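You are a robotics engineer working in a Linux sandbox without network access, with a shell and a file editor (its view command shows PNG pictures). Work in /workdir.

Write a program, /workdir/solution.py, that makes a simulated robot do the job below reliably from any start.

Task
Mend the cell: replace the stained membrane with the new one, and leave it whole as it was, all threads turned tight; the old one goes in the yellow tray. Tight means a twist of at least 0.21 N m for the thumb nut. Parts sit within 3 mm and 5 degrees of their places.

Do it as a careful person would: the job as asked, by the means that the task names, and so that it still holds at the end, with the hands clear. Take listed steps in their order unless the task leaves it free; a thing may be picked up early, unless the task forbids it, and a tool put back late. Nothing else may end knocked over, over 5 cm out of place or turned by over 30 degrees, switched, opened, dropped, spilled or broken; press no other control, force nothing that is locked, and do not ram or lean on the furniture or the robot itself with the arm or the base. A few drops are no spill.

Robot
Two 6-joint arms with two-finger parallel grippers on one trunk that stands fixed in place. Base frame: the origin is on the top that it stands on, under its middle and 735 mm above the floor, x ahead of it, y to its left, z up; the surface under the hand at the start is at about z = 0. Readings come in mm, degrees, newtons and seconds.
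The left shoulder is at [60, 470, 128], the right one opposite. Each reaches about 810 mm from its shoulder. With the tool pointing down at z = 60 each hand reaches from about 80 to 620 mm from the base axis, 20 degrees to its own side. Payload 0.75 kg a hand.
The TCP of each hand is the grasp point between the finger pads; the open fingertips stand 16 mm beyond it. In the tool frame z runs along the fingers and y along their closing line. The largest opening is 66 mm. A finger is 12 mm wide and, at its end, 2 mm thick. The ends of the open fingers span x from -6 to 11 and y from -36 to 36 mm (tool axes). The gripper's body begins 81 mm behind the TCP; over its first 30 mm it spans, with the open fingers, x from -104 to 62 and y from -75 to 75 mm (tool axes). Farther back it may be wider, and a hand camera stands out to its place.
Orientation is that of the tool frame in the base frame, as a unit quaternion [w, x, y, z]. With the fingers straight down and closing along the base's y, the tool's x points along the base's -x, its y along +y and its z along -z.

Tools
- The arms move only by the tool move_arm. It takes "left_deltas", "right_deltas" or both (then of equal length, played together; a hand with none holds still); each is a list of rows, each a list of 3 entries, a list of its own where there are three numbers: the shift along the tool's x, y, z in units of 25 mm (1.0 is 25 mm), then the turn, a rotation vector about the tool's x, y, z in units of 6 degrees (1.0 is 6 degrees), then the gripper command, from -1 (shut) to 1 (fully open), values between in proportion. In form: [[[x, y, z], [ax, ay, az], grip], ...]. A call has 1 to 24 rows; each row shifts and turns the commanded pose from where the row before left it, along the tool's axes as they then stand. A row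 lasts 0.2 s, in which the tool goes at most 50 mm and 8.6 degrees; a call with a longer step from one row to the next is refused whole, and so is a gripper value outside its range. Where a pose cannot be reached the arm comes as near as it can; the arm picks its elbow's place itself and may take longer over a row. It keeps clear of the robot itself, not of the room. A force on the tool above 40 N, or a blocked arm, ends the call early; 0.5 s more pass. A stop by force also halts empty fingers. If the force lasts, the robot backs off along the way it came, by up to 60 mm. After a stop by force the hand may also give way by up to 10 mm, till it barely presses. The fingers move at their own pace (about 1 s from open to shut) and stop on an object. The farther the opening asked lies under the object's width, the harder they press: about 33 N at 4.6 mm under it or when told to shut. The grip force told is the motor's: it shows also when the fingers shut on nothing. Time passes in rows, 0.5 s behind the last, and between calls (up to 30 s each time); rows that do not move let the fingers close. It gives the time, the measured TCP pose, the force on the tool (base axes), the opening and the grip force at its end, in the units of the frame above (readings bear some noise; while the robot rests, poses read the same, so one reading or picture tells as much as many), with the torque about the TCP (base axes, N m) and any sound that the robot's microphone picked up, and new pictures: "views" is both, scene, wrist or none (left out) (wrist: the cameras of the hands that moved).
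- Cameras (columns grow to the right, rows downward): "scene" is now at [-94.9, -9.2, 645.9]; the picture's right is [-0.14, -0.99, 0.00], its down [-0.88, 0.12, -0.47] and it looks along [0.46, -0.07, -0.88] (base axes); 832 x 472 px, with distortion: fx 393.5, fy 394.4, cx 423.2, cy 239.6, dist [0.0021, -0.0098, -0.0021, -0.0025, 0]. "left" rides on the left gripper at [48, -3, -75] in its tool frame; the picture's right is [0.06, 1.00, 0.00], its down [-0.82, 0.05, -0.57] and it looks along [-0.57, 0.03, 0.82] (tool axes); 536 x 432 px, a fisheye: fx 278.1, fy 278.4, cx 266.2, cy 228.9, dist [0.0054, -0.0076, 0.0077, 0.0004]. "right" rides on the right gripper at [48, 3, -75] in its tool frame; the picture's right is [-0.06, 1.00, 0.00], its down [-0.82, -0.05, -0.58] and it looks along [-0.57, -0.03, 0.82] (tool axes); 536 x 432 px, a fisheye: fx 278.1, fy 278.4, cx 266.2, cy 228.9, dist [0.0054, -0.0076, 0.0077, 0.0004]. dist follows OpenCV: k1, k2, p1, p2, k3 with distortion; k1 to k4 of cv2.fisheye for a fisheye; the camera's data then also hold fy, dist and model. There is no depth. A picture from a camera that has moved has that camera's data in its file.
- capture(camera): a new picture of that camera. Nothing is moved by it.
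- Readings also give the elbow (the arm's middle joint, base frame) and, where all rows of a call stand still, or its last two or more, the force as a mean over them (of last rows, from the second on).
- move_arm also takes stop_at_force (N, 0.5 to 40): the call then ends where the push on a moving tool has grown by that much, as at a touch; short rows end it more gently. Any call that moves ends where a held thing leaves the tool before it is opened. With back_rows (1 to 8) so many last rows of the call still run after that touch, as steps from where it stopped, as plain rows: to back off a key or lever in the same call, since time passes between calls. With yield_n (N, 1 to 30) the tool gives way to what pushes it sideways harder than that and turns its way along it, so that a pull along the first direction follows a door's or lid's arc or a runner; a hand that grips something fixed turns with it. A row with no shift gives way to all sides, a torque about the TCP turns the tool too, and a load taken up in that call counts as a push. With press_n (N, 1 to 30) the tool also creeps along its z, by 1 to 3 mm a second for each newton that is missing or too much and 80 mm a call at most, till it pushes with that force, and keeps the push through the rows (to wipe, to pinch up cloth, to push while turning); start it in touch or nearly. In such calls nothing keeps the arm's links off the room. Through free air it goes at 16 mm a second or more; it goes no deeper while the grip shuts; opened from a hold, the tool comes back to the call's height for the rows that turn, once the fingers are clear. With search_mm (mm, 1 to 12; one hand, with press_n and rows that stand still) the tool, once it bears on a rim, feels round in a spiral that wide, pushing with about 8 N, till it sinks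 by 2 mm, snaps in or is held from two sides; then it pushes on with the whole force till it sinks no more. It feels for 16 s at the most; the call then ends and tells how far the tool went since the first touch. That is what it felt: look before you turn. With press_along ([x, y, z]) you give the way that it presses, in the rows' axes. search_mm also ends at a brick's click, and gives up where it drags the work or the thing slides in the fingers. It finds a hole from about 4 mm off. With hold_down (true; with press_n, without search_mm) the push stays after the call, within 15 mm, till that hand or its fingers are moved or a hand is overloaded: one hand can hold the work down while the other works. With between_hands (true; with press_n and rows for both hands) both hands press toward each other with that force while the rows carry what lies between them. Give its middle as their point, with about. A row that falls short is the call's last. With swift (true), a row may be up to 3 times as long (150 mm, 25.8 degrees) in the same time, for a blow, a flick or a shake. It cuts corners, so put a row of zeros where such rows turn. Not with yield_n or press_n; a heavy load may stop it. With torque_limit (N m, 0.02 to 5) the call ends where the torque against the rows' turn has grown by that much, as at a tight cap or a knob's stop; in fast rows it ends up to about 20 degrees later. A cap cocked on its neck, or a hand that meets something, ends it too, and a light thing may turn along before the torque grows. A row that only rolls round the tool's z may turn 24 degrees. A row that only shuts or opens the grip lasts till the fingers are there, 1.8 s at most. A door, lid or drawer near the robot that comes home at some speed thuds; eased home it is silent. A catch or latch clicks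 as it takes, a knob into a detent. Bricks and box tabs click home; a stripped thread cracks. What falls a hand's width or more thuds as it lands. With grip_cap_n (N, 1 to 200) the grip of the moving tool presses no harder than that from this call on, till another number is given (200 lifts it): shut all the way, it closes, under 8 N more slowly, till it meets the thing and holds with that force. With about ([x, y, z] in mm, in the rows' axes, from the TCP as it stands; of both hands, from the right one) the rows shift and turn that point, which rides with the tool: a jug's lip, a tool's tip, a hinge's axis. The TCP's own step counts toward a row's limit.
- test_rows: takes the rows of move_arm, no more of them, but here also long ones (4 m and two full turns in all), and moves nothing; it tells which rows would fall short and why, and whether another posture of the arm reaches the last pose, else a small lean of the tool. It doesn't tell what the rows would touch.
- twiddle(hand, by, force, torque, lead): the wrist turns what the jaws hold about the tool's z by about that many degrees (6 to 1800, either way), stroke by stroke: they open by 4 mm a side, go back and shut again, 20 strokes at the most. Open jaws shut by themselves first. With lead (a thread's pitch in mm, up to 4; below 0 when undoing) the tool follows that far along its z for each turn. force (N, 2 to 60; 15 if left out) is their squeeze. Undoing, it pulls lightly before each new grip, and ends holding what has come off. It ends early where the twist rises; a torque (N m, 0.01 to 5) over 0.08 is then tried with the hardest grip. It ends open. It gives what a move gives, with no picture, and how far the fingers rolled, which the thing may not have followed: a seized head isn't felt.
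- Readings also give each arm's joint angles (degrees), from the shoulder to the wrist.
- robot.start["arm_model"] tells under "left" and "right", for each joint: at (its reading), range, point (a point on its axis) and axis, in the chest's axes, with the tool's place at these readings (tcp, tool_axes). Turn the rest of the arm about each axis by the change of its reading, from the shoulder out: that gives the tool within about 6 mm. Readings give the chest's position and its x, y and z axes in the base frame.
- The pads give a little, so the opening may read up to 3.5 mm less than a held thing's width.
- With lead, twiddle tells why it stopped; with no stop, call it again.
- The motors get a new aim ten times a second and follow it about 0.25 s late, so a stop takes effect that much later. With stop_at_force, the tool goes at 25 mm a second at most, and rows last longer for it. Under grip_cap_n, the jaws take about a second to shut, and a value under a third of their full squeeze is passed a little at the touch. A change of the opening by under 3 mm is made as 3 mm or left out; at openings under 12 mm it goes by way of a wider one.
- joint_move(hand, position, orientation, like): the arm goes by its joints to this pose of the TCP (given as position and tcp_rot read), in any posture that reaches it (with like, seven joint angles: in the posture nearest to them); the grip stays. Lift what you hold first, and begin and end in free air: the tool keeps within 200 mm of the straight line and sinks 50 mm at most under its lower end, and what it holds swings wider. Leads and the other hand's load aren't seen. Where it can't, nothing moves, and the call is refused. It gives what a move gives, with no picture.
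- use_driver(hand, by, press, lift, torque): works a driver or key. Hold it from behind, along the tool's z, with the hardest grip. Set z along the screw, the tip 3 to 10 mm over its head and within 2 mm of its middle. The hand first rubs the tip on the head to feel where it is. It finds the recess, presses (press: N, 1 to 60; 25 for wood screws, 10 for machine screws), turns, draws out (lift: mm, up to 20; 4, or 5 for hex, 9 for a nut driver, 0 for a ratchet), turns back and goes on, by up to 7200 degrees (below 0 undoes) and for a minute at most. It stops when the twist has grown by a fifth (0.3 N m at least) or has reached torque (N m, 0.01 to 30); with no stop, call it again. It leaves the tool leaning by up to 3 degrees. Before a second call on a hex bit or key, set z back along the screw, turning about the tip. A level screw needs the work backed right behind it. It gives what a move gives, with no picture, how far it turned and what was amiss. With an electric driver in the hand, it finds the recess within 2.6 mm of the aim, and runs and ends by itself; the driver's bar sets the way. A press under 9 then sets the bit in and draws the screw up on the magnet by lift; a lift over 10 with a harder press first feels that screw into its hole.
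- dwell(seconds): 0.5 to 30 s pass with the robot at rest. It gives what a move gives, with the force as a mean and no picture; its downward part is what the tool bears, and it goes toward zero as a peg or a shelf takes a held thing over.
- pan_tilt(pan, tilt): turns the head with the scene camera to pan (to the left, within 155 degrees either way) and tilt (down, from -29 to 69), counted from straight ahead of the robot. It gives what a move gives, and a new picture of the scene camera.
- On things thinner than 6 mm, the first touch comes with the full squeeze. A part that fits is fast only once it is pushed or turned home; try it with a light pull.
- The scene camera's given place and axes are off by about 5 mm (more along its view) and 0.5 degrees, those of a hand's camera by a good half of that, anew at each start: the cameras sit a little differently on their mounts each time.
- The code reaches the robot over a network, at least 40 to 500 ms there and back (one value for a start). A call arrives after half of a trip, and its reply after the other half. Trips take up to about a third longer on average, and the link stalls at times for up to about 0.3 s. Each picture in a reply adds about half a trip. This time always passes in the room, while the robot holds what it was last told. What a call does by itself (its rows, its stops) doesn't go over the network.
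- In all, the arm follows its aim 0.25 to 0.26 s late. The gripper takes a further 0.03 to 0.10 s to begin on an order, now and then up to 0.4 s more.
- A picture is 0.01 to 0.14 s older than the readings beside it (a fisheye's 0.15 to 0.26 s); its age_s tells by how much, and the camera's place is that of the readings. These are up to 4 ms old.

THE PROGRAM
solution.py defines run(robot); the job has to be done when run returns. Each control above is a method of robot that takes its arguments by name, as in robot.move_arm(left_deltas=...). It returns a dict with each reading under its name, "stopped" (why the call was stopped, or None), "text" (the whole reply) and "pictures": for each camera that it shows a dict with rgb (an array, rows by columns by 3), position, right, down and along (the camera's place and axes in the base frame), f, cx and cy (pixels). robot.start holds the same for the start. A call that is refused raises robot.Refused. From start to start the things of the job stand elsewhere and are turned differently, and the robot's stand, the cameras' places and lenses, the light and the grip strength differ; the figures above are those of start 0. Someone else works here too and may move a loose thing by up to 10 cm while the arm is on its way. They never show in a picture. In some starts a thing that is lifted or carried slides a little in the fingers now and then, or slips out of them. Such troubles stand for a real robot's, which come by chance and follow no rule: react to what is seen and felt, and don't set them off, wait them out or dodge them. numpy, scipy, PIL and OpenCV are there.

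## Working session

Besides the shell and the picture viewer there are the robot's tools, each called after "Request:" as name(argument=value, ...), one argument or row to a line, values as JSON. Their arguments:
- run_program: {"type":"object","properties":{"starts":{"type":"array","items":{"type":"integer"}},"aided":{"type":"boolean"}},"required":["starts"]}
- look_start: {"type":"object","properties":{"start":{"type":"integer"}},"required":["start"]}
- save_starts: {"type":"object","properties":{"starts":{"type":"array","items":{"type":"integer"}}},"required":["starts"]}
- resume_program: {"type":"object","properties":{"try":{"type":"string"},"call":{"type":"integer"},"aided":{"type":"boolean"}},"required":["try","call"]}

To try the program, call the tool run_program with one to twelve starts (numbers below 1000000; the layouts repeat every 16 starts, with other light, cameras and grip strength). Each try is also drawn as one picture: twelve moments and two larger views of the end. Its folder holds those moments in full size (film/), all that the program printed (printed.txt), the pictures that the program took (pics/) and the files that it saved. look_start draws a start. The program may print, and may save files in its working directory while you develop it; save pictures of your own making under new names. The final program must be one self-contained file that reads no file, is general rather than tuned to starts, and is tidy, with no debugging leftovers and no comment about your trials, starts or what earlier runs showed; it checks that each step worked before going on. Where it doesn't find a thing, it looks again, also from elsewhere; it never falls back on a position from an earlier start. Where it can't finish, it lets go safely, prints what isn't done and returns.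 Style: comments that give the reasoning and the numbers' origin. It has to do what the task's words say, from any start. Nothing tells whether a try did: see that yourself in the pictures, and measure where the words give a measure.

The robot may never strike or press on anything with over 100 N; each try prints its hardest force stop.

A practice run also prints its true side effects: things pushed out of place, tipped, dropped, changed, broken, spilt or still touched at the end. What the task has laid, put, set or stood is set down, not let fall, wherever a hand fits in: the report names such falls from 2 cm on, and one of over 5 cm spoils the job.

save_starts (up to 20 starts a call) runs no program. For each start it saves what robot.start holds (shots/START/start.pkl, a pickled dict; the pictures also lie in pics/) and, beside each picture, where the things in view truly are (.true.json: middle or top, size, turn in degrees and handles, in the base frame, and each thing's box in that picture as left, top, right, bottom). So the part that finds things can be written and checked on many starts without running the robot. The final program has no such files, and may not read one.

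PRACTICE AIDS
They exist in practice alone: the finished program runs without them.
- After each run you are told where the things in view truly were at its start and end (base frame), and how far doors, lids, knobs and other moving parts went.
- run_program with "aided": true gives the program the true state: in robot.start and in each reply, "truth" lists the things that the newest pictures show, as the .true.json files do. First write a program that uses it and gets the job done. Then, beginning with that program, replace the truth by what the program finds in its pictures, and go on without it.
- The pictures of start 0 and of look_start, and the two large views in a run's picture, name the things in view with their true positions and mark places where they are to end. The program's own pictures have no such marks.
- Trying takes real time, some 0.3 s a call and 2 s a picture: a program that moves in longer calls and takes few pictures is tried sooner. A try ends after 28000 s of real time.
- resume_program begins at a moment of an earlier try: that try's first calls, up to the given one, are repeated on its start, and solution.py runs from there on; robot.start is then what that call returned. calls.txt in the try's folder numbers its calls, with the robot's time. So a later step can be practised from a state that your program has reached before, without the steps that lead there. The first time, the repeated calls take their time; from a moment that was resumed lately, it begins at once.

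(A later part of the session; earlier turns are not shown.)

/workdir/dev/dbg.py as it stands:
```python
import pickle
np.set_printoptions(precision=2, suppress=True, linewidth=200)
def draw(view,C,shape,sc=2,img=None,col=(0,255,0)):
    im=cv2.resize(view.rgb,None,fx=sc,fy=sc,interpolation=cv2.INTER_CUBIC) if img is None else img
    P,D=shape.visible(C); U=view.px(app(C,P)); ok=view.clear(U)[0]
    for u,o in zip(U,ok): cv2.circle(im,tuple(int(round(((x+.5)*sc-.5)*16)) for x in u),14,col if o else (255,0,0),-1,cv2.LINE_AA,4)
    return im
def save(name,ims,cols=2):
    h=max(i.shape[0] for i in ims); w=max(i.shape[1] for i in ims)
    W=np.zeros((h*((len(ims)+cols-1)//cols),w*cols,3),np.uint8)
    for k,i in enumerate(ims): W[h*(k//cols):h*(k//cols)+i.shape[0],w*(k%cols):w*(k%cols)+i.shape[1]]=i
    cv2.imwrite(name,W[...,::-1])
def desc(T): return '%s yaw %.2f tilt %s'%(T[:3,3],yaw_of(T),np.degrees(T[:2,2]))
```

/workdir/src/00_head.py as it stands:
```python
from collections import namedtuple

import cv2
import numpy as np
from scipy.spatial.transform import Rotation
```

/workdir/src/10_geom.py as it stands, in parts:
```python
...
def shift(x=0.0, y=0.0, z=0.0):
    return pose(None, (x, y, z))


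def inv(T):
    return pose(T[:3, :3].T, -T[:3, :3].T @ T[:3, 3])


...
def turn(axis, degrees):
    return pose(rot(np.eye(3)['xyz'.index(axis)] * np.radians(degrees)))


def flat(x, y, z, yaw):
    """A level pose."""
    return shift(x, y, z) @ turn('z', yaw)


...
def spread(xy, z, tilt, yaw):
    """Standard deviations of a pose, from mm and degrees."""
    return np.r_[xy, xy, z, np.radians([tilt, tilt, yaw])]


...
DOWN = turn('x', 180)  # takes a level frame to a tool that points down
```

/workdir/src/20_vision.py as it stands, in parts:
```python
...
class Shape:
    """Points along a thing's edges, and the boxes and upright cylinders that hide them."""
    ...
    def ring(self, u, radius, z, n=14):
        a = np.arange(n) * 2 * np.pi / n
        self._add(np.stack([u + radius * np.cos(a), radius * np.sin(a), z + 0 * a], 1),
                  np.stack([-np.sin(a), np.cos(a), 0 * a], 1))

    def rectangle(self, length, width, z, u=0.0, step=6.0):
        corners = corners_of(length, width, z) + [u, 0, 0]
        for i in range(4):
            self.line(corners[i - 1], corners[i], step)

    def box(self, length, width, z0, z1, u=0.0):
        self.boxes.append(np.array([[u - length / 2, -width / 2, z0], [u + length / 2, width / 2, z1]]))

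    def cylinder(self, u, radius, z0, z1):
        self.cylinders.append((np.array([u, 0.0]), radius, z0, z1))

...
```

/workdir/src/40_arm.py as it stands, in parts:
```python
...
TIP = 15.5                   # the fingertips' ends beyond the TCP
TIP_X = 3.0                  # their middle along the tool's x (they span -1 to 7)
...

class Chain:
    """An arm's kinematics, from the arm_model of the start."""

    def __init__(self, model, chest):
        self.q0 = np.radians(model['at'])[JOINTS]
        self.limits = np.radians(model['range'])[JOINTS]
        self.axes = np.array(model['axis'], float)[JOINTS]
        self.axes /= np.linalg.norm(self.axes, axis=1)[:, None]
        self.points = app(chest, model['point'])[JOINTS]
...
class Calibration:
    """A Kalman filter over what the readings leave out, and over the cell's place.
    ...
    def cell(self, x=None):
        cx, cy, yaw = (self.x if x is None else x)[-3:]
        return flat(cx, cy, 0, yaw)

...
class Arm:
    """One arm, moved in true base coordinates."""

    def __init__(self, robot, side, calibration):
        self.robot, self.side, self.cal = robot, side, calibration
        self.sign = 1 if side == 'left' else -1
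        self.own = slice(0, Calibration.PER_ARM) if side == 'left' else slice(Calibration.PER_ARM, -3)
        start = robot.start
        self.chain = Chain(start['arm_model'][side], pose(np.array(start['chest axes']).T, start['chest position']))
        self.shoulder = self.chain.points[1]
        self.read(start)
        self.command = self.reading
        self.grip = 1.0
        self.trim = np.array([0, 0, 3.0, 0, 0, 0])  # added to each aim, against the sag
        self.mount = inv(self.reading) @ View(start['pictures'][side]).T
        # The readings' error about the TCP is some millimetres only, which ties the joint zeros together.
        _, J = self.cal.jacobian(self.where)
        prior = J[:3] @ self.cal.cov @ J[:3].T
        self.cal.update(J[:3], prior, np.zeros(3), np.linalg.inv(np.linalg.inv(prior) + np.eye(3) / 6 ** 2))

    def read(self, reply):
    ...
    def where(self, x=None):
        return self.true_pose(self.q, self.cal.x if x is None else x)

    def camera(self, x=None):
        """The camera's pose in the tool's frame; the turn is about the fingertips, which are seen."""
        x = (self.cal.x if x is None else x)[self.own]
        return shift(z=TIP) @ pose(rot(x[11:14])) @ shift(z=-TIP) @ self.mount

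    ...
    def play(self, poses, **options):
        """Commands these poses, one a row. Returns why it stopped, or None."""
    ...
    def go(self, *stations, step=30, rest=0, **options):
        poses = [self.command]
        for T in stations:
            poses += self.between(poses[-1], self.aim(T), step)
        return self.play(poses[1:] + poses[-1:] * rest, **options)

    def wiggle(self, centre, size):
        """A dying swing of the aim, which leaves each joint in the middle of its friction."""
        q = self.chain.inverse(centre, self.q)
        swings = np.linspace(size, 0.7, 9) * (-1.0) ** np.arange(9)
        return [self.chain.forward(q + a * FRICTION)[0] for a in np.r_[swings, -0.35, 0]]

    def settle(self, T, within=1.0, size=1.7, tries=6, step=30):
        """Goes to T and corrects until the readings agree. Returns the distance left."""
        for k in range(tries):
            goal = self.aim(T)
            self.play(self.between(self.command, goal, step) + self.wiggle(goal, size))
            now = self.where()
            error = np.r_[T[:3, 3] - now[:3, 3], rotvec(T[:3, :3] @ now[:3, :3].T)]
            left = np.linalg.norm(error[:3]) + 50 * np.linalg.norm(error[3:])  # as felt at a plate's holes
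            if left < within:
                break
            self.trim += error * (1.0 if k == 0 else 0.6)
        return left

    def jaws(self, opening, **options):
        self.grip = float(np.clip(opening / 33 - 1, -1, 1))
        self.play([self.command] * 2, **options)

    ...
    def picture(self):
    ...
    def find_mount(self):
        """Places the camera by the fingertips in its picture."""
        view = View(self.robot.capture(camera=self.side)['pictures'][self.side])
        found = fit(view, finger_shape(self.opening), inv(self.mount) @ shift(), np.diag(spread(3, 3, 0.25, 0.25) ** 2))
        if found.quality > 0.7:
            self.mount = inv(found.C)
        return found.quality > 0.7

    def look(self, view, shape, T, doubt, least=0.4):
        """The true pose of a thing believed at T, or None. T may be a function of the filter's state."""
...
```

Request:
run_program(
  starts=[0],
  aided=true,
)

```text
start 0: the program ran to its end; ended at 536 s after 243 calls; force stops 120, the hardest at 70 N; side effects: mc scrap was pushed out of place; crystal leaflet was pushed out of place; picture: runs/006_start0/film.png
truly, at the start (base frame, mm): new membrane middle [153.0, 152.0, 21.0], turned -56.0 degrees; seal frame middle [310.0, -65.0, 51.0], turned -90.0 degrees; feed spacer middle [310.0, -65.0, 57.0], turned -90.0 degrees; cover block middle [310.0, -65.0, 69.0], turned -90.0 degrees; clamp plate middle [310.0, -65.0, 81.0], turned -90.0 degrees; thumb nut middle [310.0, -13.0, 93.0], turned -90.0 degrees; thumb nut middle [310.0, -117.0, 93.0], turned -90.0 degrees; stained membrane middle [310.0, -65.0, 45.0], turned -90.0 degrees; yellow tray inside top [230.0, -300.0, 4.0], turned -90.0 degrees; cell leaflet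 middle [488.0, -63.0, 133.0], turned -89.0 degrees; tray middle [230.0, -300.0, 14.0], turned -90.0 degrees; membrane rest middle [153.0, 152.0, 9.0], turned -56.0 degrees; model leaflet middle [620.0, -391.0, 133.0], turned 0.0 degrees; oxygen stem middle [382.0, -600.0, 53.0], turned 90.0 degrees; oxygen stem middle [318.0, -600.0, 53.0], turned 90.0 degrees; oxygen stem middle [445.0, -600.0, 53.0], turned 90.0 degrees
truly, at the end (base frame, mm): new membrane middle [152.0, 194.0, 21.0], turned -51.0 degrees; seal frame middle [310.0, -65.0, 51.0], turned -90.0 degrees; feed spacer middle [310.0, -65.0, 57.0], turned -90.0 degrees; cover block middle [310.0, -65.0, 69.0], turned -90.0 degrees; clamp plate middle [311.0, -65.0, 81.0], turned -90.0 degrees; thumb nut middle [310.0, -13.0, 93.0], turned -87.0 degrees; thumb nut middle [310.0, -117.0, 94.0], turned 144.0 degrees; stained membrane middle [310.0, -65.0, 45.0], turned -90.0 degrees; yellow tray inside top [98.0, -247.0, 4.0], turned -116.0 degrees; tray middle [98.0, -247.0, 14.0], turned -116.0 degrees; cell leaflet middle [483.0, -36.0, 133.0], turned -92.0 degrees; membrane rest middle [159.0, 178.0, 9.0], turned -50.0 degrees; model leaflet middle [383.0, -363.0, 133.0], turned -37.0 degrees; desiccant pot middle [300.0, 470.0, 10.0], turned 175.0 degrees; powder tin middle [300.0, 590.0, 10.0], turned -170.0 degrees; brown sample box right front ear middle [456.0, 414.0, 2.0], turned to -0.0 degrees (shut 90.0, open 0.0)
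truly, parts that move: brown sample box right front ear turns from 90 (shut) to 0 (open) degrees: -0 at the start, -0 to -0 on the way, -0 at the end; brown sample box inner wall turns from 90 (shut) to 0 (open) degrees: 0 at the start, 0 to 0 on the way, 0 at the end; brown sample box wall top turns from 90 (shut) to 0 (open) degrees: -0 at the start, -0 to -0 on the way, -0 at the end
sed its limit at 40 N (the readings are from after the stop); the commanded pose is now the measured one
down t 411.1 [   4.31 -136.68   15.71] yaw 18.95 tilt [36.01 -8.77] F [ 2.9 12.1  3. ] M [-0.21  0.01  0.08] open 0.0 ff 0.0 roll -28.0 stopped in row 3 (right hand): the force on the tool passed its limit at 46 N (the readings are from after the stop); the commanded pose is now the measured one
seal 151.46575116634287
at t 435.2 [ -41.88 -109.27   23.08] yaw 8.86 tilt [29.43 -8.05] F [ 4.4 15.9 -0.9] M [ 0.02 -0.05 -0.08] open 65.5 ff 0.0 roll -23.0 stopped in row 7 (right hand): the force on the tool passed its limit at 44 N (the readings are from after the stop); the commanded pose is now the measured one
shut t 437.2 [ -40.12 -110.06   23.05] yaw 9.05 tilt [29.87 -8.32] F [1.7 5.4 1.2] M [ 0.13 -0.11 -0.01] open 0.0 ff 25.6 roll -23.0 None
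lift t 443.2 [-21.97 -98.21  15.08] yaw 29.92 tilt [ 39.06 -13.08] F [ 5.2 15.4  2.2] M [-0.04  0.11  0.07] open 0.0 ff 0.0 roll -39.0 stopped in row 24 (right hand): the force on the tool passed its limit at 55 N (the readings are from after the stop); the commanded pose is now the measured one
down t 460.3 [-13.69 -87.19  15.19] yaw 47.68 tilt [ 36.67 -12.78] F [ 4.6 12.9  3.9] M [ 0.07  0.06 -0.06] open 0.0 ff 0.1 roll -62.0 stopped in row 4 (right hand): the force on the tool passed its limit at 47 N (the readings are from after the stop); the commanded pose is now the measured one
old 150.24752102513497
at t 492.5 [ -3.14 -80.69  43.04] yaw 66.58 tilt [ 38.98 -13.8 ] F [ 5.8 14.9  2.6] M [ 0.15 -0.11 -0.04] open 65.0 ff 0.0 roll -87.0 stopped in row 9 (right hand): the force on the tool passed its limit at 41 N (the readings are from after the stop); the commanded pose is now the measured one
shut t 494.5 [ -2.94 -80.97  42.13] yaw 66.67 tilt [ 38.95 -13.84] F [ 6.3 15.6  1.1] M [ 0.   -0.14 -0.04] open 0.0 ff 23.3 roll -87.0 None
lift t 499.0 [ -1.84 -79.18  40.19] yaw 67.27 tilt [ 38.66 -12.6 ] F [ 6.1 14.9  2.6] M [ 0.27 -0.23 -0.06] open 0.0 ff 0.1 roll -88.0 stopped in row 16 (right hand): the force on the tool passed its limit at 43 N (the readings are from after the stop); the commanded pose is now the measured one
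down t 514.5 [  0.02 -59.6   19.67] yaw 80.97 tilt [21.5  -2.21] F [4.1 9.9 2.6] M [-0.06 -0.18  0.16] open 0.0 ff 0.2 roll -102.0 stopped in row 5 (right hand): the force on the tool passed its limit at 51 N (the readings are from after the stop); the commanded pose is now the measured one
```

```bash
cd /workdir; head -34 runs/006_start0/printed.txt | cut -c1-420
```

```text
mount True [ 46.08   1.35 -72.47]
0.695676914382868 [310.   -65.02  84.89] yaw -90.04 tilt [-0.01 -0.01] [ 0.12  1.05 -1.18 -1.29  2.8   0.06  0.1  -0.42]
0.7566229992516721 [309.88 -64.68  84.86] yaw -90.02 tilt [ 0.   -0.07] [-0.03  0.9  -0.34 -1.22  2.36 -0.14  0.03 -0.43]
0.6355480290657751 [309.91 -65.18  84.94] yaw -90.00 tilt [-0.   -0.12] [ 0.11  1.57 -1.06 -1.31  2.96  0.02 -0.11 -0.6 ]
0.6881516701294157 [309.92 -64.72  85.3 ] yaw -89.93 tilt [0.07 0.12] [ 0.42  0.92 -0.74 -1.3   2.68  0.43 -0.12 -0.19]
0.7484002596193041 [310.24 -64.87  85.17] yaw -90.00 tilt [-0.04 -0.  ] [ 0.43  1.02 -1.17 -1.17  2.62  0.43 -0.26  0.31]
0.7326283046744342 [309.68 -64.68  84.91] yaw -90.07 tilt [ 0.02 -0.06] [ 0.28  1.06 -1.29 -1.11  2.65  0.25 -0.33  0.43]
0.6587282970583437
0.9576034449650583
at nut t 49.9 [ 51.85  -0.64 106.87] yaw 0.08 tilt [ 0.01 -0.22] F [-1.2 -1.2 -2.8] M [ 0.07 -0.11 -0.05] open 50.0 ff 0.0 roll -35.0 None
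shut t 51.9 [ 51.86  -0.61 107.  ] yaw 0.07 tilt [ 0.26 -0.13] F [1.4 3.  0. ] M [-0.06  0.31  0.  ] open 26.8 ff 33.7 roll -35.0 None
twiddle t 121.7 [ 49.09   2.34 103.7 ] yaw 141.68 tilt [1.39 1.37] F [-2.  -2.7 -0.3] M [-0.08 -0.04  0.04] open 65.8 ff 0.0 roll -175.0 None
    ['fingers rolled: -214.0', 'strokes: 4']
    [([310.0, -13.0, 93.0], -90.0), ([310.0, -117.0, 94.0], 121.0)]
twiddle t 170.9 [ 50.68  -1.49 103.35] yaw 142.45 tilt [1.65 2.43] F [ 2.1 -0.4 -0.1] M [ 0.15  0.09 -0.11] open 27.2 ff 13.0 roll -175.0 the arm has no room for the strokes
    ['fingers rolled: -163.0', 'strokes: 5', 'stopped: the arm has no room for the strokes']
    [([310.0, -13.0, 93.0], -90.0), ([310.0, -117.0, 95.0], -78.0)]
lift t 173.4 [ 51.62  -2.38 105.9 ] yaw 142.66 tilt [2.57 1.87] F [  3.2  -0.5 -25.4] M [ 0.54 -0.16  0.05] open 26.8 ff 32.3 roll -175.0 None
back t 179.1 [ 45.83  -0.67 111.83] yaw 1.50 tilt [ 0.67 -0.2 ] F [ 11.5  15.6 -20.4] M [0.12 0.05 0.14] open 26.5 ff 30.5 roll -36.0 None
down t 190.3 [ 50.46  -2.38 106.12] yaw -7.55 tilt [-10.33  12.15] F [-1.4 -3.2 -1.9] M [-0.09  0.59  0.15] open 27.2 ff 33.0 roll -21.0 stopped in row 4 (right hand): the force on the tool passed its limit at 61 N (the readings are from after the stop); the commanded pose is now the measured one
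109.73793893745362
40.941612849056035
at nut t 227.3 [-31.54 -29.49 104.36] yaw -2.14 tilt [ 0.38 -5.26] F [-0.2 -0.5  2. ] M [-0.18 -0.1  -0.02] open 49.5 ff 0.1 roll -27.0 stopped in row 11 (right hand): the force on the tool passed its limit at 42 N (the readings are from after the stop); the commanded pose is now the measured one
shut t 229.6 [-31.74 -29.1  104.44] yaw -2.14 tilt [ 0.3  -5.18] F [1.7 2.6 0.7] M [-0.07  0.05 -0.01] open 0.0 ff 26.0 roll -27.0 None
twiddle t 232.4 [-31.74 -29.2  104.34] yaw -2.14 tilt [ 0.3  -5.18] F [1.7 1.8 0.5] M [-0.11  0.03  0.04] open 0.0 ff 25.8 roll -27.0 the jaws are shut, and hold nothing
    ['stops so far: 21, the hardest at 61 N', 'fingers rolled: 0.0', 'strokes: 0', 'stopped: the jaws are shut, and hold nothing']
    [([310.0, -13.0, 93.0], -90.0), ([310.0, -117.0, 94.0], 144.0)]
lift t 243.3 [-133.41 -151.98   17.54] yaw 6.59 tilt [ -2.99 -16.82] F [2.9 9.9 2.8] M [-0.13  0.08  0.06] open 0.0 ff 0.0 roll -28.0 stopped in row 20 (right hand): the force on the tool passed its limit at 40 N (the readings are from after the stop); the commanded pose is now the measured one
back t 245.1 [-141.18 -150.66   17.23] yaw 6.31 tilt [ -3.42 -17.93] F [1.9 5.3 0.3] M [-0.02 -0.05  0.01] open 0.0 ff 0.1 roll -28.0 stopped in row 3 (right hand): the force on the tool passed its limit at 40 N (the readings are from after the stop); the commanded pose is now the measured one
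down t 256.3 [-171.56 -166.     17.84] yaw 2.59 tilt [-5.49 -4.69] F [ -2.9 -11.7  -1.3] M [ 0.06 -0.08 -0.07] open 0.0 ff 0.1 roll -14.0 stopped in row 4 (right hand): the force on the tool passed its limit at 46 N (the readings are from after the stop); the commanded pose is now the measured one
clamp 132.2425256145034
at t 289.4 [-11.9  -95.38  24.5 ] yaw 14.63 tilt [ 7.62 -3.44] F [0.6 2.2 0.9] M [-0.04  0.09 -0.02] open 65.5 ff 0.1 roll -35.0 stopped in row 10 (right hand): the arm was blocked (hand on something outside); the commanded pose is now the measured one
shut t 291.6 [-12.   -95.38  24.51] yaw 14.79 tilt [ 7.63 -3.43] F [0.7 1.4 0.3] M [-0.11 -0.03 -0.06] open 0.0 ff 24.9 roll -35.0 None
lift t 299.1 [ 22.18 -58.36  48.06] yaw 7.36 tilt [ 7.62 -6.58] F [-0.5 -2.2 -0.6] M [ 0.18 -0.01  0.04] open 0.0 ff 25.5 roll -35.0 stopped in row 3 (right hand): the arm was blocked (hand on something outside); the commanded pose is now the measured one
```

```bash
cd /workdir; ls -la --time-style=full-iso runs/ | head -20; cat > dev/lib.py <<'EOF'
import glob
for _f in sorted(glob.glob('/workdir/src/*.py'))+['/workdir/dev/dbg.py']: exec(compile(open(_f).read(),_f,'exec'))
EOF
cat > dev/t8.py <<'EOF'
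exec(open('dev/lib.py').read())
log=pickle.load(open('runs/006_start0/log.pkl','rb'))
ims=[cv2.resize((255*(e['pic']['rgb'][60:330,110:430]/255)**.7).astype(np.uint8),None,fx=1.9,fy=1.9,interpolation=cv2.INTER_CUBIC) for e in log[:6]]
save('pics/m.png',ims,3)
d=pickle.load(open('dev/cal5.pkl','rb'))
EOF
python3 dev/t8.py
```

```text
total 36
drwxr-xr-x 9 agent agent 4096 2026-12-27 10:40:59.096590133 +0000 .
drwxr-xr-x 8 agent agent 4096 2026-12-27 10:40:39.988589475 +0000 ..
drwxr-xr-x 4 agent agent 4096 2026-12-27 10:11:05.468528317 +0000 002_start0
drwxr-xr-x 4 agent agent 4096 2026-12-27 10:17:17.128541126 +0000 003_start0
drwxr-xr-x 4 agent agent 4096 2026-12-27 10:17:15.356541065 +0000 003_start15
drwxr-xr-x 4 agent agent 4096 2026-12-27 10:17:08.640540834 +0000 003_start5
drwxr-xr-x 4 agent agent 4096 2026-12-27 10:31:07.240569735 +0000 004_start0
drwxr-xr-x 4 agent agent 4096 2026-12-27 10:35:25.856578648 +0000 005_start0
drwxr-xr-x 4 agent agent 4096 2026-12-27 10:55:33.408620266 +0000 006_start0
```

View /workdir/pics/m.png

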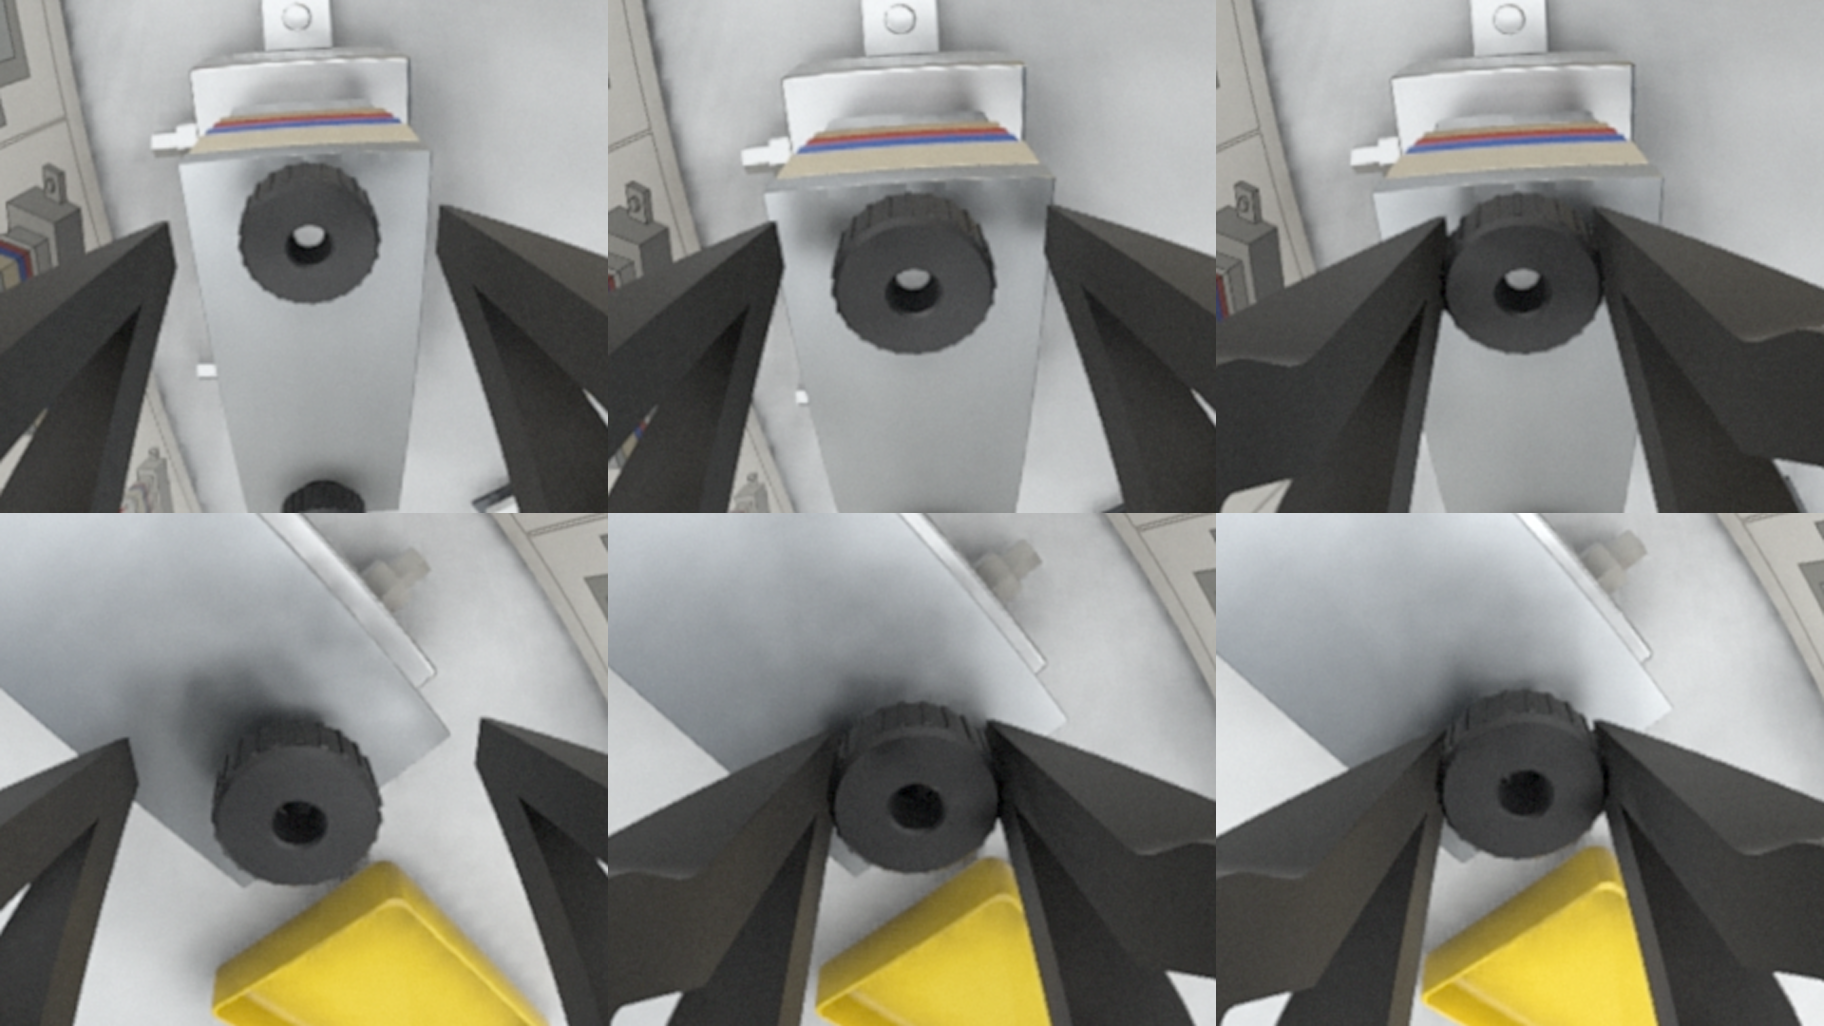

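```bash
cd /workdir; python3 - <<'EOF'
s=open('src/40_arm.py').read()
s=s.replace("""                self.command = self.reading
                return self.reply['stopped']
""","""                self.command = self.reading
                if not options:
                    raise Trouble(self.reply['stopped'])
                return self.reply['stopped']
""")
s=s.replace("self.trim += error * (1.0 if k == 0 else 0.6)","self.trim = np.clip(self.trim + error * (1.0 if k == 0 else 0.6), -self.MOST_TRIM, self.MOST_TRIM)")
s=s.replace('''    """One arm, moved in true base coordinates."""
''','''    """One arm, moved in true base coordinates."""
    MOST_TRIM = spread(6, 14, 2, 2)
''')
s=s.replace('''    def wiggle(self''','''    def roll(self, degrees, step=23):
        """Poses that roll the wrist alone; above 0 is clockwise from above."""
        n = int(np.ceil(abs(degrees) / step))
        return [turn('z', degrees * (k + 1) / n) for k in range(n)]

    def wiggle(self''')
s=s.replace("class Chain:",'''class Trouble(Exception):
    """A step did not work."""


class Chain:''')
open('src/40_arm.py','w').write(s)
EOF
cat src/00_head.py src/10_geom.py src/20_vision.py src/40_arm.py dev/dbg.py > solution.py; cat >> solution.py <<'EOF'
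def run(robot):
    log=[]
    import os
    print(os.getcwd(), os.path.exists('/workdir/dev/dbg.py'))
    try: main(robot,log)
    finally: pickle.dump(log,open('log.pkl','wb'))
def main(robot,log):
    for t in robot.start['truth']:
        if t['name']=='clamp plate': cell=np.array(t['centre'])*[1,1,0]
    side='right' if cell[1]<0 else 'left'; sg=-1 if side=='right' else 1
    cal=Calibration(); cal.x[-3:]=[cell[0],cell[1],sg*90]; cal.cov[-3:,-3:]=np.eye(3)*.01
    A=Arm(robot,side,cal); B=Arm(robot,'left' if side=='right' else 'right',cal)
    B.go(flat(200,-sg*330,270,180)@DOWN)
    S=Shape(); Z=85
    S.rectangle(132,56,0); S.box(132,56,-8,0); S.rectangle(132,56,-8)
    for w,z0,z1 in((54,61,77),(52,54,61),(50,48,54),(48,42,48)): S.rectangle(132,w,z0-Z); S.box(132,w,z0-Z,z1-Z)
    for u in(-52,52): S.ring(u,13.5,17);S.ring(u,13.5,6); S.cylinder(u,13.5,6,17)
    W=cal.cell()
    def snap(tag):
        r=robot.capture(camera=side); log.append(dict(tag=tag,pic=r['pictures'][side],cam=A.where()@A.camera(),tool=A.where(),truth=r.get('truth'),opening=A.opening,cell=W))
    first=True
    for d in ([30,0,190],[70,0,135],[20,sg*45,135],[20,0,135]):
        A.go(W@shift(*d)@DOWN,rest=3)
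        if first: print('mount',A.find_mount(),A.mount[:3,3]); first=False
        T=A.look(A.picture(),S,lambda x:cal.cell(x)@shift(z=85),np.zeros(6))
    def tp(tag,r=None):
        print(tag,'t',A.reply['time_s'],desc(inv(W)@A.where()),'F',A.force,'M',A.moment,'open',A.opening,'ff',A.reply[side+'_finger_force'],'roll',np.degrees(A.q[5]).round(1),A.reply['stopped'] or '')
    def roll(d,step=23): A.play([A.command@T for T in A.roll(d,step)])
    for u in (52,-52):
        G=W@shift(u,0,91+TIP)@DOWN
        A.grip=.4; A.go(shift(z=22)@G)
        A.settle(G,1.,size=1.4,step=8); tp('at nut')
        roll(165-np.degrees(A.q[5])); tp('wound')
        for k in range(10):
            A.jaws(0); done=0
            if k==0 and u>0:
                o=[]
                for j in range(16): roll(-1.5); o.append((np.degrees(A.q[5]),A.moment[2]))
                print(np.array(o).T); done=24
            A.play([shift(z=12)@A.command]); roll(done-330); tp('stroke')
            if A.where()[2,3]>G[2,3]+5+k*2: break
            A.play([shift(z=-12+1.5)@A.command]); A.jaws(40); roll(330); tp('  back')
        else: raise Trouble('stuck')
        A.play([shift(z=12)@A.command]); tp('up')
        if A.force[2]<-12: raise Trouble('still on')
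        snap('off'); roll(sg*0-35*1-np.degrees(A.q[5]))
        A.go(shift(z=30)@G); tp('back'); snap('held')
        P=flat(cell[0]-100,cell[1]+sg*(20+u/2),6+TIP,sg*90)@DOWN
        A.go(shift(z=115)@P,shift(z=12)@P); A.settle(shift(z=2)@P,1.0,1.3,tries=2); tp('down'); A.jaws(50); snap('put'); A.go(shift(z=25)@P,rest=2); snap('put'); A.go(shift(z=120)@P)
    k=0
    for name,w,z0 in (('clamp',56,77),('cover',54,61),('spacer',52,54),('seal',50,48),('old',48,42),(None,0,42)):
        A.grip=1
        for d in ([70,0,125],[20,sg*50,125],[0,0,125]):
            A.go(W@shift(*d)@DOWN,rest=3); snap('stack '+str(name))
        if not name: break
        G=W@shift(-TIP_X,0,z0+.5+TIP)@DOWN
        print(name,A.settle(G,1.0,1.4,step=10,tries=3)); tp('at'); A.jaws(0); tp('shut'); snap('shut '+name)
        A.go(shift(z=105-z0)@G,step=5,rest=2); tp('lift'); snap('lift '+name)
        A.go(shift(x=-50,z=105-z0)@G,rest=2); snap('side '+name)
        P=flat(*[(110,-130),(190,40),(110,20),(120,-280),(230,-300)][k],.5+TIP+4*(k==4),sg*90)@DOWN; k+=1
        A.go(shift(z=110)@P,shift(z=12)@P); A.settle(shift(z=1.5)@P,1.0,1.3,tries=2); tp('down'); A.jaws(66); A.go(shift(z=25)@P,rest=2); snap('put '+name); A.go(shift(z=120)@P)
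    A.go(flat(200,sg*330,270,180)@DOWN)
    r=robot.pan_tilt(pan=0,tilt=66); log.append(dict(tag='scene',pic=r['pictures']['scene']))
EOF
```

```text
(no output)
```

Request:
run_program(
  starts=[0],
  aided=true,
)

```text
start 0: the program ran to its end; ended at 523 s after 274 calls; force stops 0; side effects: none; picture: runs/007_start0/film.png
truly, at the start (base frame, mm): new membrane middle [153.0, 152.0, 21.0], turned -56.0 degrees; seal frame middle [310.0, -65.0, 51.0], turned -90.0 degrees; feed spacer middle [310.0, -65.0, 57.0], turned -90.0 degrees; cover block middle [310.0, -65.0, 69.0], turned -90.0 degrees; clamp plate middle [310.0, -65.0, 81.0], turned -90.0 degrees; thumb nut middle [310.0, -13.0, 93.0], turned -90.0 degrees; thumb nut middle [310.0, -117.0, 93.0], turned -90.0 degrees; stained membrane middle [310.0, -65.0, 45.0], turned -90.0 degrees; yellow tray inside top [230.0, -300.0, 4.0], turned -90.0 degrees; cell leaflet middle [488.0, -63.0, 133.0], turned -89.0 degrees; tray middle [230.0, -300.0, 14.0], turned -90.0 degrees; membrane rest middle [153.0, 152.0, 9.0], turned -56.0 degrees; model leaflet middle [620.0, -391.0, 133.0], turned 0.0 degrees; oxygen stem middle [382.0, -600.0, 53.0], turned 90.0 degrees; oxygen stem middle [318.0, -600.0, 53.0], turned 90.0 degrees; oxygen stem middle [445.0, -600.0, 53.0], turned 90.0 degrees
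truly, at the end (base frame, mm): new membrane middle [152.0, 163.0, 30.0], turned -61.0 degrees; seal frame middle [121.0, -282.0, 3.0], turned -90.0 degrees; feed spacer middle [111.0, 15.0, 4.0], turned -90.0 degrees; cover block middle [192.0, 37.0, 11.0], turned -90.0 degrees; clamp plate middle [112.0, -132.0, 4.0], turned -90.0 degrees; thumb nut middle [213.0, -59.0, 9.0], turned -113.0 degrees; thumb nut middle [212.0, -107.0, 9.0], turned -101.0 degrees; stained membrane middle [238.0, -303.0, 7.0], turned -91.0 degrees; yellow tray inside top [239.0, -299.0, 4.0], turned -90.0 degrees; tray middle [239.0, -299.0, 14.0], turned -90.0 degrees; desiccant pot middle [300.0, 470.0, 10.0], turned 175.0 degrees; membrane rest middle [139.0, 180.0, 9.0], turned -61.0 degrees; oxygen stem middle [255.0, -600.0, 53.0], turned 90.0 degrees; oxygen stem middle [318.0, -600.0, 53.0], turned 90.0 degrees; powder tin middle [300.0, 590.0, 10.0], turned -170.0 degrees; oxygen stem middle [382.0, -600.0, 53.0], turned 90.0 degrees
truly, parts that move: brown sample box right front ear turns from 90 (shut) to 0 (open) degrees: -0 at the start, -0 to -0 on the way, -0 at the end; brown sample box inner wall turns from 90 (shut) to 0 (open) degrees: 0 at the start, 0 to 0 on the way, 0 at the end
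5 ff 33.0 roll -31.6 
lift t 326.3 [ -2.8   -2.02 109.89] yaw 0.05 tilt [ 0.8  -0.74] F [ 2.4  4.7 -9.2] M [ 0.19 -0.14 -0.07] open 55.5 ff 32.7 roll -31.6 
down t 338.1 [  63.85 -199.45   18.2 ] yaw -0.20 tilt [-0.34 -0.05] F [ 0.   2.9 -1.6] M [-0.16  0.02 -0.03] open 55.5 ff 32.7 roll -8.2 
cover 1.2303778796010707
at t 361.6 [-2.52  0.64 76.22] yaw 0.01 tilt [0.13 0.03] F [-0.3 -0.9 -1.4] M [0.09 0.   0.06] open 66.0 ff 0.0 roll -31.7 
shut t 363.2 [-2.51 -0.65 76.23] yaw 0.02 tilt [ 0.13 -0.13] F [4.2 6.  3. ] M [-0.39  0.22 -0.01] open 53.2 ff 33.0 roll -31.6 
lift t 366.7 [ -1.9   -1.59 109.85] yaw 0.04 tilt [ 1.37 -0.65] F [ 0.5  0.1 -7.9] M [0.16 0.   0.04] open 53.2 ff 33.4 roll -31.5 
down t 378.4 [-104.79 -119.5    17.33] yaw 0.04 tilt [ 0.17 -0.23] F [1.3 4.2 1.9] M [-0.3  -0.01 -0.03] open 53.2 ff 32.6 roll -14.6 
spacer 0.9490717651348304
at t 402.2 [-3.6   0.49 69.69] yaw -0.12 tilt [-0.04  0.02] F [-0.1  1.1 -1.4] M [0.15 0.02 0.  ] open 66.0 ff 0.0 roll -31.5 
shut t 403.9 [-3.79 -0.61 69.39] yaw -0.12 tilt [-0.12 -0.06] F [1.3 3.3 0.7] M [-0.05  0.22 -0.03] open 50.8 ff 33.7 roll -31.5 
lift t 407.7 [ -3.01  -1.4  110.61] yaw 0.04 tilt [ 0.96 -0.41] F [ 0.1  1.9 -5.7] M [ 0.14 -0.04  0.05] open 50.8 ff 33.2 roll -31.4 
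down t 419.5 [ -83.35 -200.     16.47] yaw -0.17 tilt [ 0.4  -0.03] F [ 0.  -2.6 -0.3] M [ 0.06  0.04 -0.02] open 50.8 ff 33.1 roll -5.7 
seal 1.9832038404809762
at t 443.6 [-1.37 -0.44 63.85] yaw -0.11 tilt [ 0.28 -0.14] F [ 0.4  0.4 -0.2] M [-0.03 -0.06 -0.02] open 65.8 ff 0.1 roll -31.6 
shut t 445.2 [-2.57 -1.14 63.63] yaw 0.06 tilt [ 0.12 -0.14] F [0.1 1.7 0. ] M [ 0.04 -0.11 -0.06] open 48.8 ff 33.1 roll -31.6 
lift t 449.3 [ -1.81  -1.31 111.03] yaw 0.04 tilt [ 1.04 -0.66] F [ 0.6  1.2 -4.8] M [ 0.19 -0.01  0.04] open 48.8 ff 33.1 roll -31.6 
down t 461.8 [ 214.76 -190.22   18.69] yaw 0.05 tilt [-0.29  0.12] F [-0.1 -1.6  1.4] M [ 0.06 -0.12  0.05] open 48.8 ff 33.3 roll -17.0 
old 1.3840612991187098
at t 486.2 [-3.07  1.03 58.5 ] yaw -0.09 tilt [0.04 0.26] F [ 1.6  1.3 -1.5] M [ 0.04 -0.05  0.01] open 65.8 ff 0.0 roll -31.4 
shut t 487.8 [-3.26 -0.57 58.71] yaw 0.07 tilt [ 0.12 -0.15] F [4.  8.1 2.2] M [-0.41  0.2  -0.1 ] open 46.8 ff 33.2 roll -31.7 
lift t 492.0 [ -1.82  -2.19 112.63] yaw 0.04 tilt [ 0.96 -0.57] F [-0.7  0.7 -4.7] M [ 0.12 -0.06  0.  ] open 46.8 ff 32.8 roll -31.5 
down t 504.2 [234.44 -80.02  22.88] yaw 0.19 tilt [0.14 0.15] F [-1.9  0.6  0. ] M [ 0.1  -0.05 -0.07] open 46.8 ff 32.7 roll -44.7
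```

```bash
cd /workdir; head -62 runs/007_start0/printed.txt | cut -c1-200 | sed 's/  */ /g'
```

```text
/workdir/runs/007_start0 True
mount True [ 46.08 1.36 -72.48]
at nut t 31.4 [ 52.05 -0.12 107.24] yaw -0.07 tilt [ 0.07 -0.08] F [-0.2 -0.8 -0.8] M [-0.09 0.1 0.09] open 46.0 ff 0.1 roll -35.4 
wound t 34.0 [ 52.05 0.08 107.44] yaw 160.04 tilt [ 0.05 -0.04] F [-0.6 -0.7 -1. ] M [-0.08 0.11 0.05] open 46.0 ff 0.0 roll 164.5 
[[163.9 162.5 160.78 159.53 157.81 156.4 155. 153.38 152.08 150.27 149.05 147.24 146.02 144.48 143.08 141.36]
 [ -0.22 -0.24 -0.21 -0.17 -0.17 -0.19 -0.21 -0.18 -0.14 -0.19 -0.18 -0.2 -0.11 -0.2 -0.13 -0.15]]
stroke t 56.4 [ 51.36 -0.98 109.17] yaw 129.01 tilt [ 0.45 -0.32] F [ -1.2 -0.3 -14.2] M [ 0.24 -0.39 -0.13] open 26.5 ff 33.0 roll -164.3 
 back t 62.8 [ 51.15 -0.9 108.42] yaw 160.04 tilt [-0.11 -0. ] F [ 1.1 1.4 -0.9] M [-0.05 0.05 0.07] open 40.5 ff 0.0 roll 164.6 
stroke t 69.3 [ 50.75 -0.36 110.77] yaw 129.00 tilt [ 0.56 -0.28] F [ 1. 1.3 -14.2] M [ 0.13 -0.43 -0.08] open 26.5 ff 33.0 roll -164.2 
 back t 75.6 [ 50.04 -0.09 109.21] yaw 160.70 tilt [-0.01 0.05] F [ 1.8 2.2 -1.4] M [ 0.04 -0.13 0.07] open 40.5 ff 0.0 roll 164.1 
stroke t 82.0 [ 50.44 0.24 111.65] yaw 128.85 tilt [ 0.38 -0.1 ] F [ 3.1 5.2 -14.6] M [-0.12 -0.27 -0.1 ] open 26.5 ff 32.8 roll -164.1 
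 back t 88.3 [ 48.93 0.09 111.46] yaw 160.54 tilt [-0.43 0.04] F [3.6 4.4 1.1] M [0.02 0.05 0.05] open 39.5 ff 0.0 roll 164.1 
stroke t 94.8 [ 49.63 1.31 113.7 ] yaw 128.96 tilt [ 0.02 -0.12] F [ 1. 2.9 -18.7] M [ 0.17 -0.33 -0.06] open 26.2 ff 32.7 roll -164.4 
 back t 101.0 [ 50.04 0.52 112.02] yaw 160.37 tilt [ 0.06 -0.03] F [2.5 4.1 1. ] M [-0.08 0. 0.11] open 40.2 ff 0.0 roll 164.3 
stroke t 107.5 [ 50.14 0.55 114.25] yaw 128.95 tilt [ 0.38 -0.1 ] F [ 2.8 5.6 -14.5] M [-0.09 -0.25 -0.1 ] open 26.5 ff 33.0 roll -164.2 
 back t 113.7 [ 50.84 -0.55 113.85] yaw 160.11 tilt [ 0.22 -0.05] F [ 0.7 0.2 -1.9] M [0.08 0.03 0.05] open 40.5 ff 0.0 roll 164.7 
stroke t 120.2 [ 51.04 -0.43 116.18] yaw 128.98 tilt [ 0.6 -0.38] F [ -0.9 0.4 -14.1] M [ 0.1 -0.37 -0.07] open 26.8 ff 32.9 roll -164.3 
 back t 126.5 [ 49.83 0.16 115.53] yaw 160.26 tilt [0.15 0.04] F [ 1.4 2.5 -0.9] M [ 0.1 -0.14 0.11] open 39.8 ff 0.1 roll 164.6 
stroke t 132.9 [ 52.84 -0.8 121.82] yaw 128.92 tilt [ 0.83 -0.67] F [ 0.6 0.6 -3.6] M [-0.07 -0.01 -0.05] open 26.5 ff 33.4 roll -164.4 
 back t 139.1 [ 49.72 0.84 118.38] yaw 160.35 tilt [-0.33 0.12] F [4.9 6.6 0.7] M [-0.09 0.06 0.09] open 40.5 ff 0.1 roll 164.2 
stroke t 145.4 [ 51.43 -1.58 125.58] yaw 129.16 tilt [ 0.43 -0.56] F [ 0.6 1.5 -2.6] M [ 0.02 0.04 -0.09] open 26.5 ff 33.2 roll -164.5 
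up t 146.4 [ 51.92 -1.83 133.81] yaw 129.38 tilt [ 0.77 -0.81] F [-0.7 0.1 -4.5] M [ 0.1 -0.07 -0.07] open 26.5 ff 33.7 roll -164.7 
back t 149.9 [ 49.79 0.57 136.63] yaw -0.10 tilt [ 0.09 -0.05] F [5.1 7.4 1.2] M [-0.11 0.08 0.01] open 26.5 ff 33.3 roll -35.2 
down t 159.3 [ 44.79 -99.17 26.5 ] yaw -0.29 tilt [-0.47 0.34] F [-0.2 -0.1 2.1] M [ 0.09 -0.12 0.03] open 26.5 ff 32.6 roll -22.3 
at nut t 186.6 [-51.4 -0.9 106.22] yaw 0.10 tilt [ 0.28 -0.08] F [-2.9 -3.8 -3.1] M [0.05 0.04 0.01] open 46.5 ff 0.0 roll -28.8 
wound t 189.2 [-52.91 -0.6 106.67] yaw 166.78 tilt [-0.08 0.03] F [4.5 6.7 0.8] M [-0.1 0.11 0.05] open 46.5 ff 0.2 roll 164.5 
stroke t 195.7 [-52.01 -2.06 108.76] yaw 135.86 tilt [ 0.94 -0.4 ] F [-0.3 0.5 -4. ] M [-0.04 -0.45 -0.1 ] open 26.5 ff 32.5 roll -164.4 
 back t 202.0 [-54.11 -1.4 107.15] yaw 167.18 tilt [-0.09 -0.13] F [5. 9.5 0.6] M [-0.12 0.04 0.07] open 40.5 ff 0.0 roll 164.2 
stroke t 208.5 [-53.22 -0.77 109.32] yaw 135.35 tilt [ 0.74 -0.23] F [ -4.9 -8.4 -16.3] M [ 0.27 -0.35 -0.12] open 26.2 ff 33.3 roll -164.0 
 back t 215.1 [-53.31 -1.39 107.78] yaw 167.18 tilt [ 0.14 -0.24] F [ 4.6 8.8 -0.5] M [-0.13 -0.01 0.11] open 40.2 ff 0.0 roll 164.1 
stroke t 221.3 [-52.92 -0.97 109.93] yaw 135.60 tilt [ 0.79 -0.34] F [ -4.5 -6.3 -17.5] M [ 0.26 -0.42 -0.08] open 26.8 ff 33.1 roll -164.2 
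 back t 227.6 [-53.61 -1.2 108.26] yaw 166.76 tilt [ 0.12 -0.4 ] F [ 4. 7.9 -0.1] M [-0.02 0.07 0.06] open 39.8 ff 0.1 roll 164.5 
stroke t 234.2 [-53.33 -0.66 110.62] yaw 135.75 tilt [ 0.74 -0.24] F [ -3.5 -5.3 -17.9] M [ 0.32 -0.36 -0.15] open 26.5 ff 32.4 roll -164.4 
 back t 240.4 [-52.12 -2.47 110.32] yaw 166.75 tilt [ 0.44 -0.43] F [-2.1 -3.8 -3.7] M [ 0.08 -0.16 0.11] open 40.5 ff 0.1 roll 164.6 
stroke t 246.7 [-52.43 -1.53 112.58] yaw 135.48 tilt [ 1.15 -0.3 ] F [ -2.3 -1.9 -14.1] M [ 0.14 -0.36 -0.13] open 26.5 ff 32.8 roll -164.0 
 back t 253.0 [-52.24 -1.46 113.51] yaw 166.90 tilt [ 0.3 -0.25] F [-3.6 -4.6 -2.7] M [0.12 0.01 0.06] open 40.5 ff 0.1 roll 164.4 
stroke t 259.2 [-52.65 -1.33 116.35] yaw 135.57 tilt [ 0.94 -0.4 ] F [ 1.3 4.6 -1.6] M [-0.06 -0.31 -0.1 ] open 26.8 ff 32.9 roll -164.2 
 back t 265.5 [-53.96 -0.86 116.25] yaw 166.99 tilt [-0.24 0.05] F [ 6. 11.6 0.8] M [-0.09 0.04 0.06] open 39.8 ff 0.1 roll 164.3 
stroke t 271.7 [-51.98 -1.81 122.85] yaw 135.45 tilt [ 0.72 -0.49] F [-1.2 -2.9 -4.8] M [ 0.09 -0.14 -0.06] open 26.5 ff 33.3 roll -164.1 
 back t 277.9 [-53.05 -1.95 116.88] yaw 167.15 tilt [ 0.05 -0.31] F [-0.6 0.2 -2.2] M [ 0.06 -0.14 0.09] open 39.5 ff 0.0 roll 164.2 
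stroke t 284.2 [-52.72 -0.8 128. ] yaw 135.45 tilt [ 0.18 -0.09] F [ 4. 7.3 -0.1] M [-0.08 -0.05 -0.1 ] open 26.5 ff 33.3 roll -164.1 
up t 285.2 [-51.26 -1.37 135.95] yaw 135.87 tilt [ 0.58 -0.43] F [-2.6 -2.7 -4.8] M [ 0.09 -0.05 -0.09] open 26.5 ff 33.5 roll -164.6 
back t 288.6 [-53.97 -0.08 137.03] yaw 0.39 tilt [-0.29 0. ] F [ 6.8 11.5 3.2] M [-0.2 -0.03 0.07] open 26.5 ff 32.6 roll -29.2 
down t 298.0 [ -5.71 -98.93 25.72] yaw 0.10 tilt [0.08 0.3 ] F [-0.8 -2.7 1.3] M [-0.01 0.07 -0.02] open 26.5 ff 32.6 roll -20.0 
clamp 1.7672205551181184
at t 321.4 [-4.27 0.43 92.09] yaw -0.12 tilt [-0.11 -0.04] F [ 3.1 5.6 -0.5] M [ 0.07 -0.08 0.01] open 65.5 ff 0.1 roll -31.5 
shut t 323.4 [-3.66 -0.46 91.81] yaw -0.04 tilt [ 0.06 -0.2 ] F [5.5 9.5 2.6] M [-0.33 0.07 -0.04] open 55.5 ff 33.0 roll -31.6 
lift t 326.3 [ -2.8 -2.02 109.89] yaw 0.05 tilt [ 0.8 -0.74] F [ 2.4 4.7 -9.2] M [ 0.19 -0.14 -0.07] open 55.5 ff 32.7 roll -31.6 
down t 338.1 [ 63.85 -199.45 18.2 ] yaw -0.20 tilt [-0.34 -0.05] F [ 0. 2.9 -1.6] M [-0.16 0.02 -0.03] open 55.5 ff 32.7 roll -8.2 
cover 1.2303778796010707
at t 361.6 [-2.52 0.64 76.22] yaw 0.01 tilt [0.13 0.03] F [-0.3 -0.9 -1.4] M [0.09 0. 0.06] open 66.0 ff 0.0 roll -31.7 
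shut t 363.2 [-2.51 -0.65 76.23] yaw 0.02 tilt [ 0.13 -0.13] F [4.2 6. 3. ] M [-0.39 0.22 -0.01] open 53.2 ff 33.0 roll -31.6 
lift t 366.7 [ -1.9 -1.59 109.85] yaw 0.04 tilt [ 1.37 -0.65] F [ 0.5 0.1 -7.9] M [0.16 0. 0.04] open 53.2 ff 33.4 roll -31.5 
down t 378.4 [-104.79 -119.5 17.33] yaw 0.04 tilt [ 0.17 -0.23] F [1.3 4.2 1.9] M [-0.3 -0.01 -0.03] open 53.2 ff 32.6 roll -14.6 
spacer 0.9490717651348304
at t 402.2 [-3.6 0.49 69.69] yaw -0.12 tilt [-0.04 0.02] F [-0.1 1.1 -1.4] M [0.15 0.02 0. ] open 66.0 ff 0.0 roll -31.5 
shut t 403.9 [-3.79 -0.61 69.39] yaw -0.12 tilt [-0.12 -0.06] F [1.3 3.3 0.7] M [-0.05 0.22 -0.03] open 50.8 ff 33.7 roll -31.5 
lift t 407.7 [ -3.01 -1.4 110.61] yaw 0.04 tilt [ 0.96 -0.41] F [ 0.1 1.9 -5.7] M [ 0.14 -0.04 0.05] open 50.8 ff 33.2 roll -31.4 
down t 419.5 [ -83.35 -200. 16.47] yaw -0.17 tilt [ 0.4 -0.03] F [ 0. -2.6 -0.3] M [ 0.06 0.04 -0.02] open 50.8 ff 33.1 roll -5.7 
seal 1.9832038404809762
at t 443.6 [-1.37 -0.44 63.85] yaw -0.11 tilt [ 0.28 -0.14] F [ 0.4 0.4 -0.2] M [-0.03 -0.06 -0.02] open 65.8 ff 0.1 roll -31.6 
shut t 445.2 [-2.57 -1.14 63.63] yaw 0.06 tilt [ 0.12 -0.14] F [0.1 1.7 0. ] M [ 0.04 -0.11 -0.06] open 48.8 ff 33.1 roll -31.6 
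```

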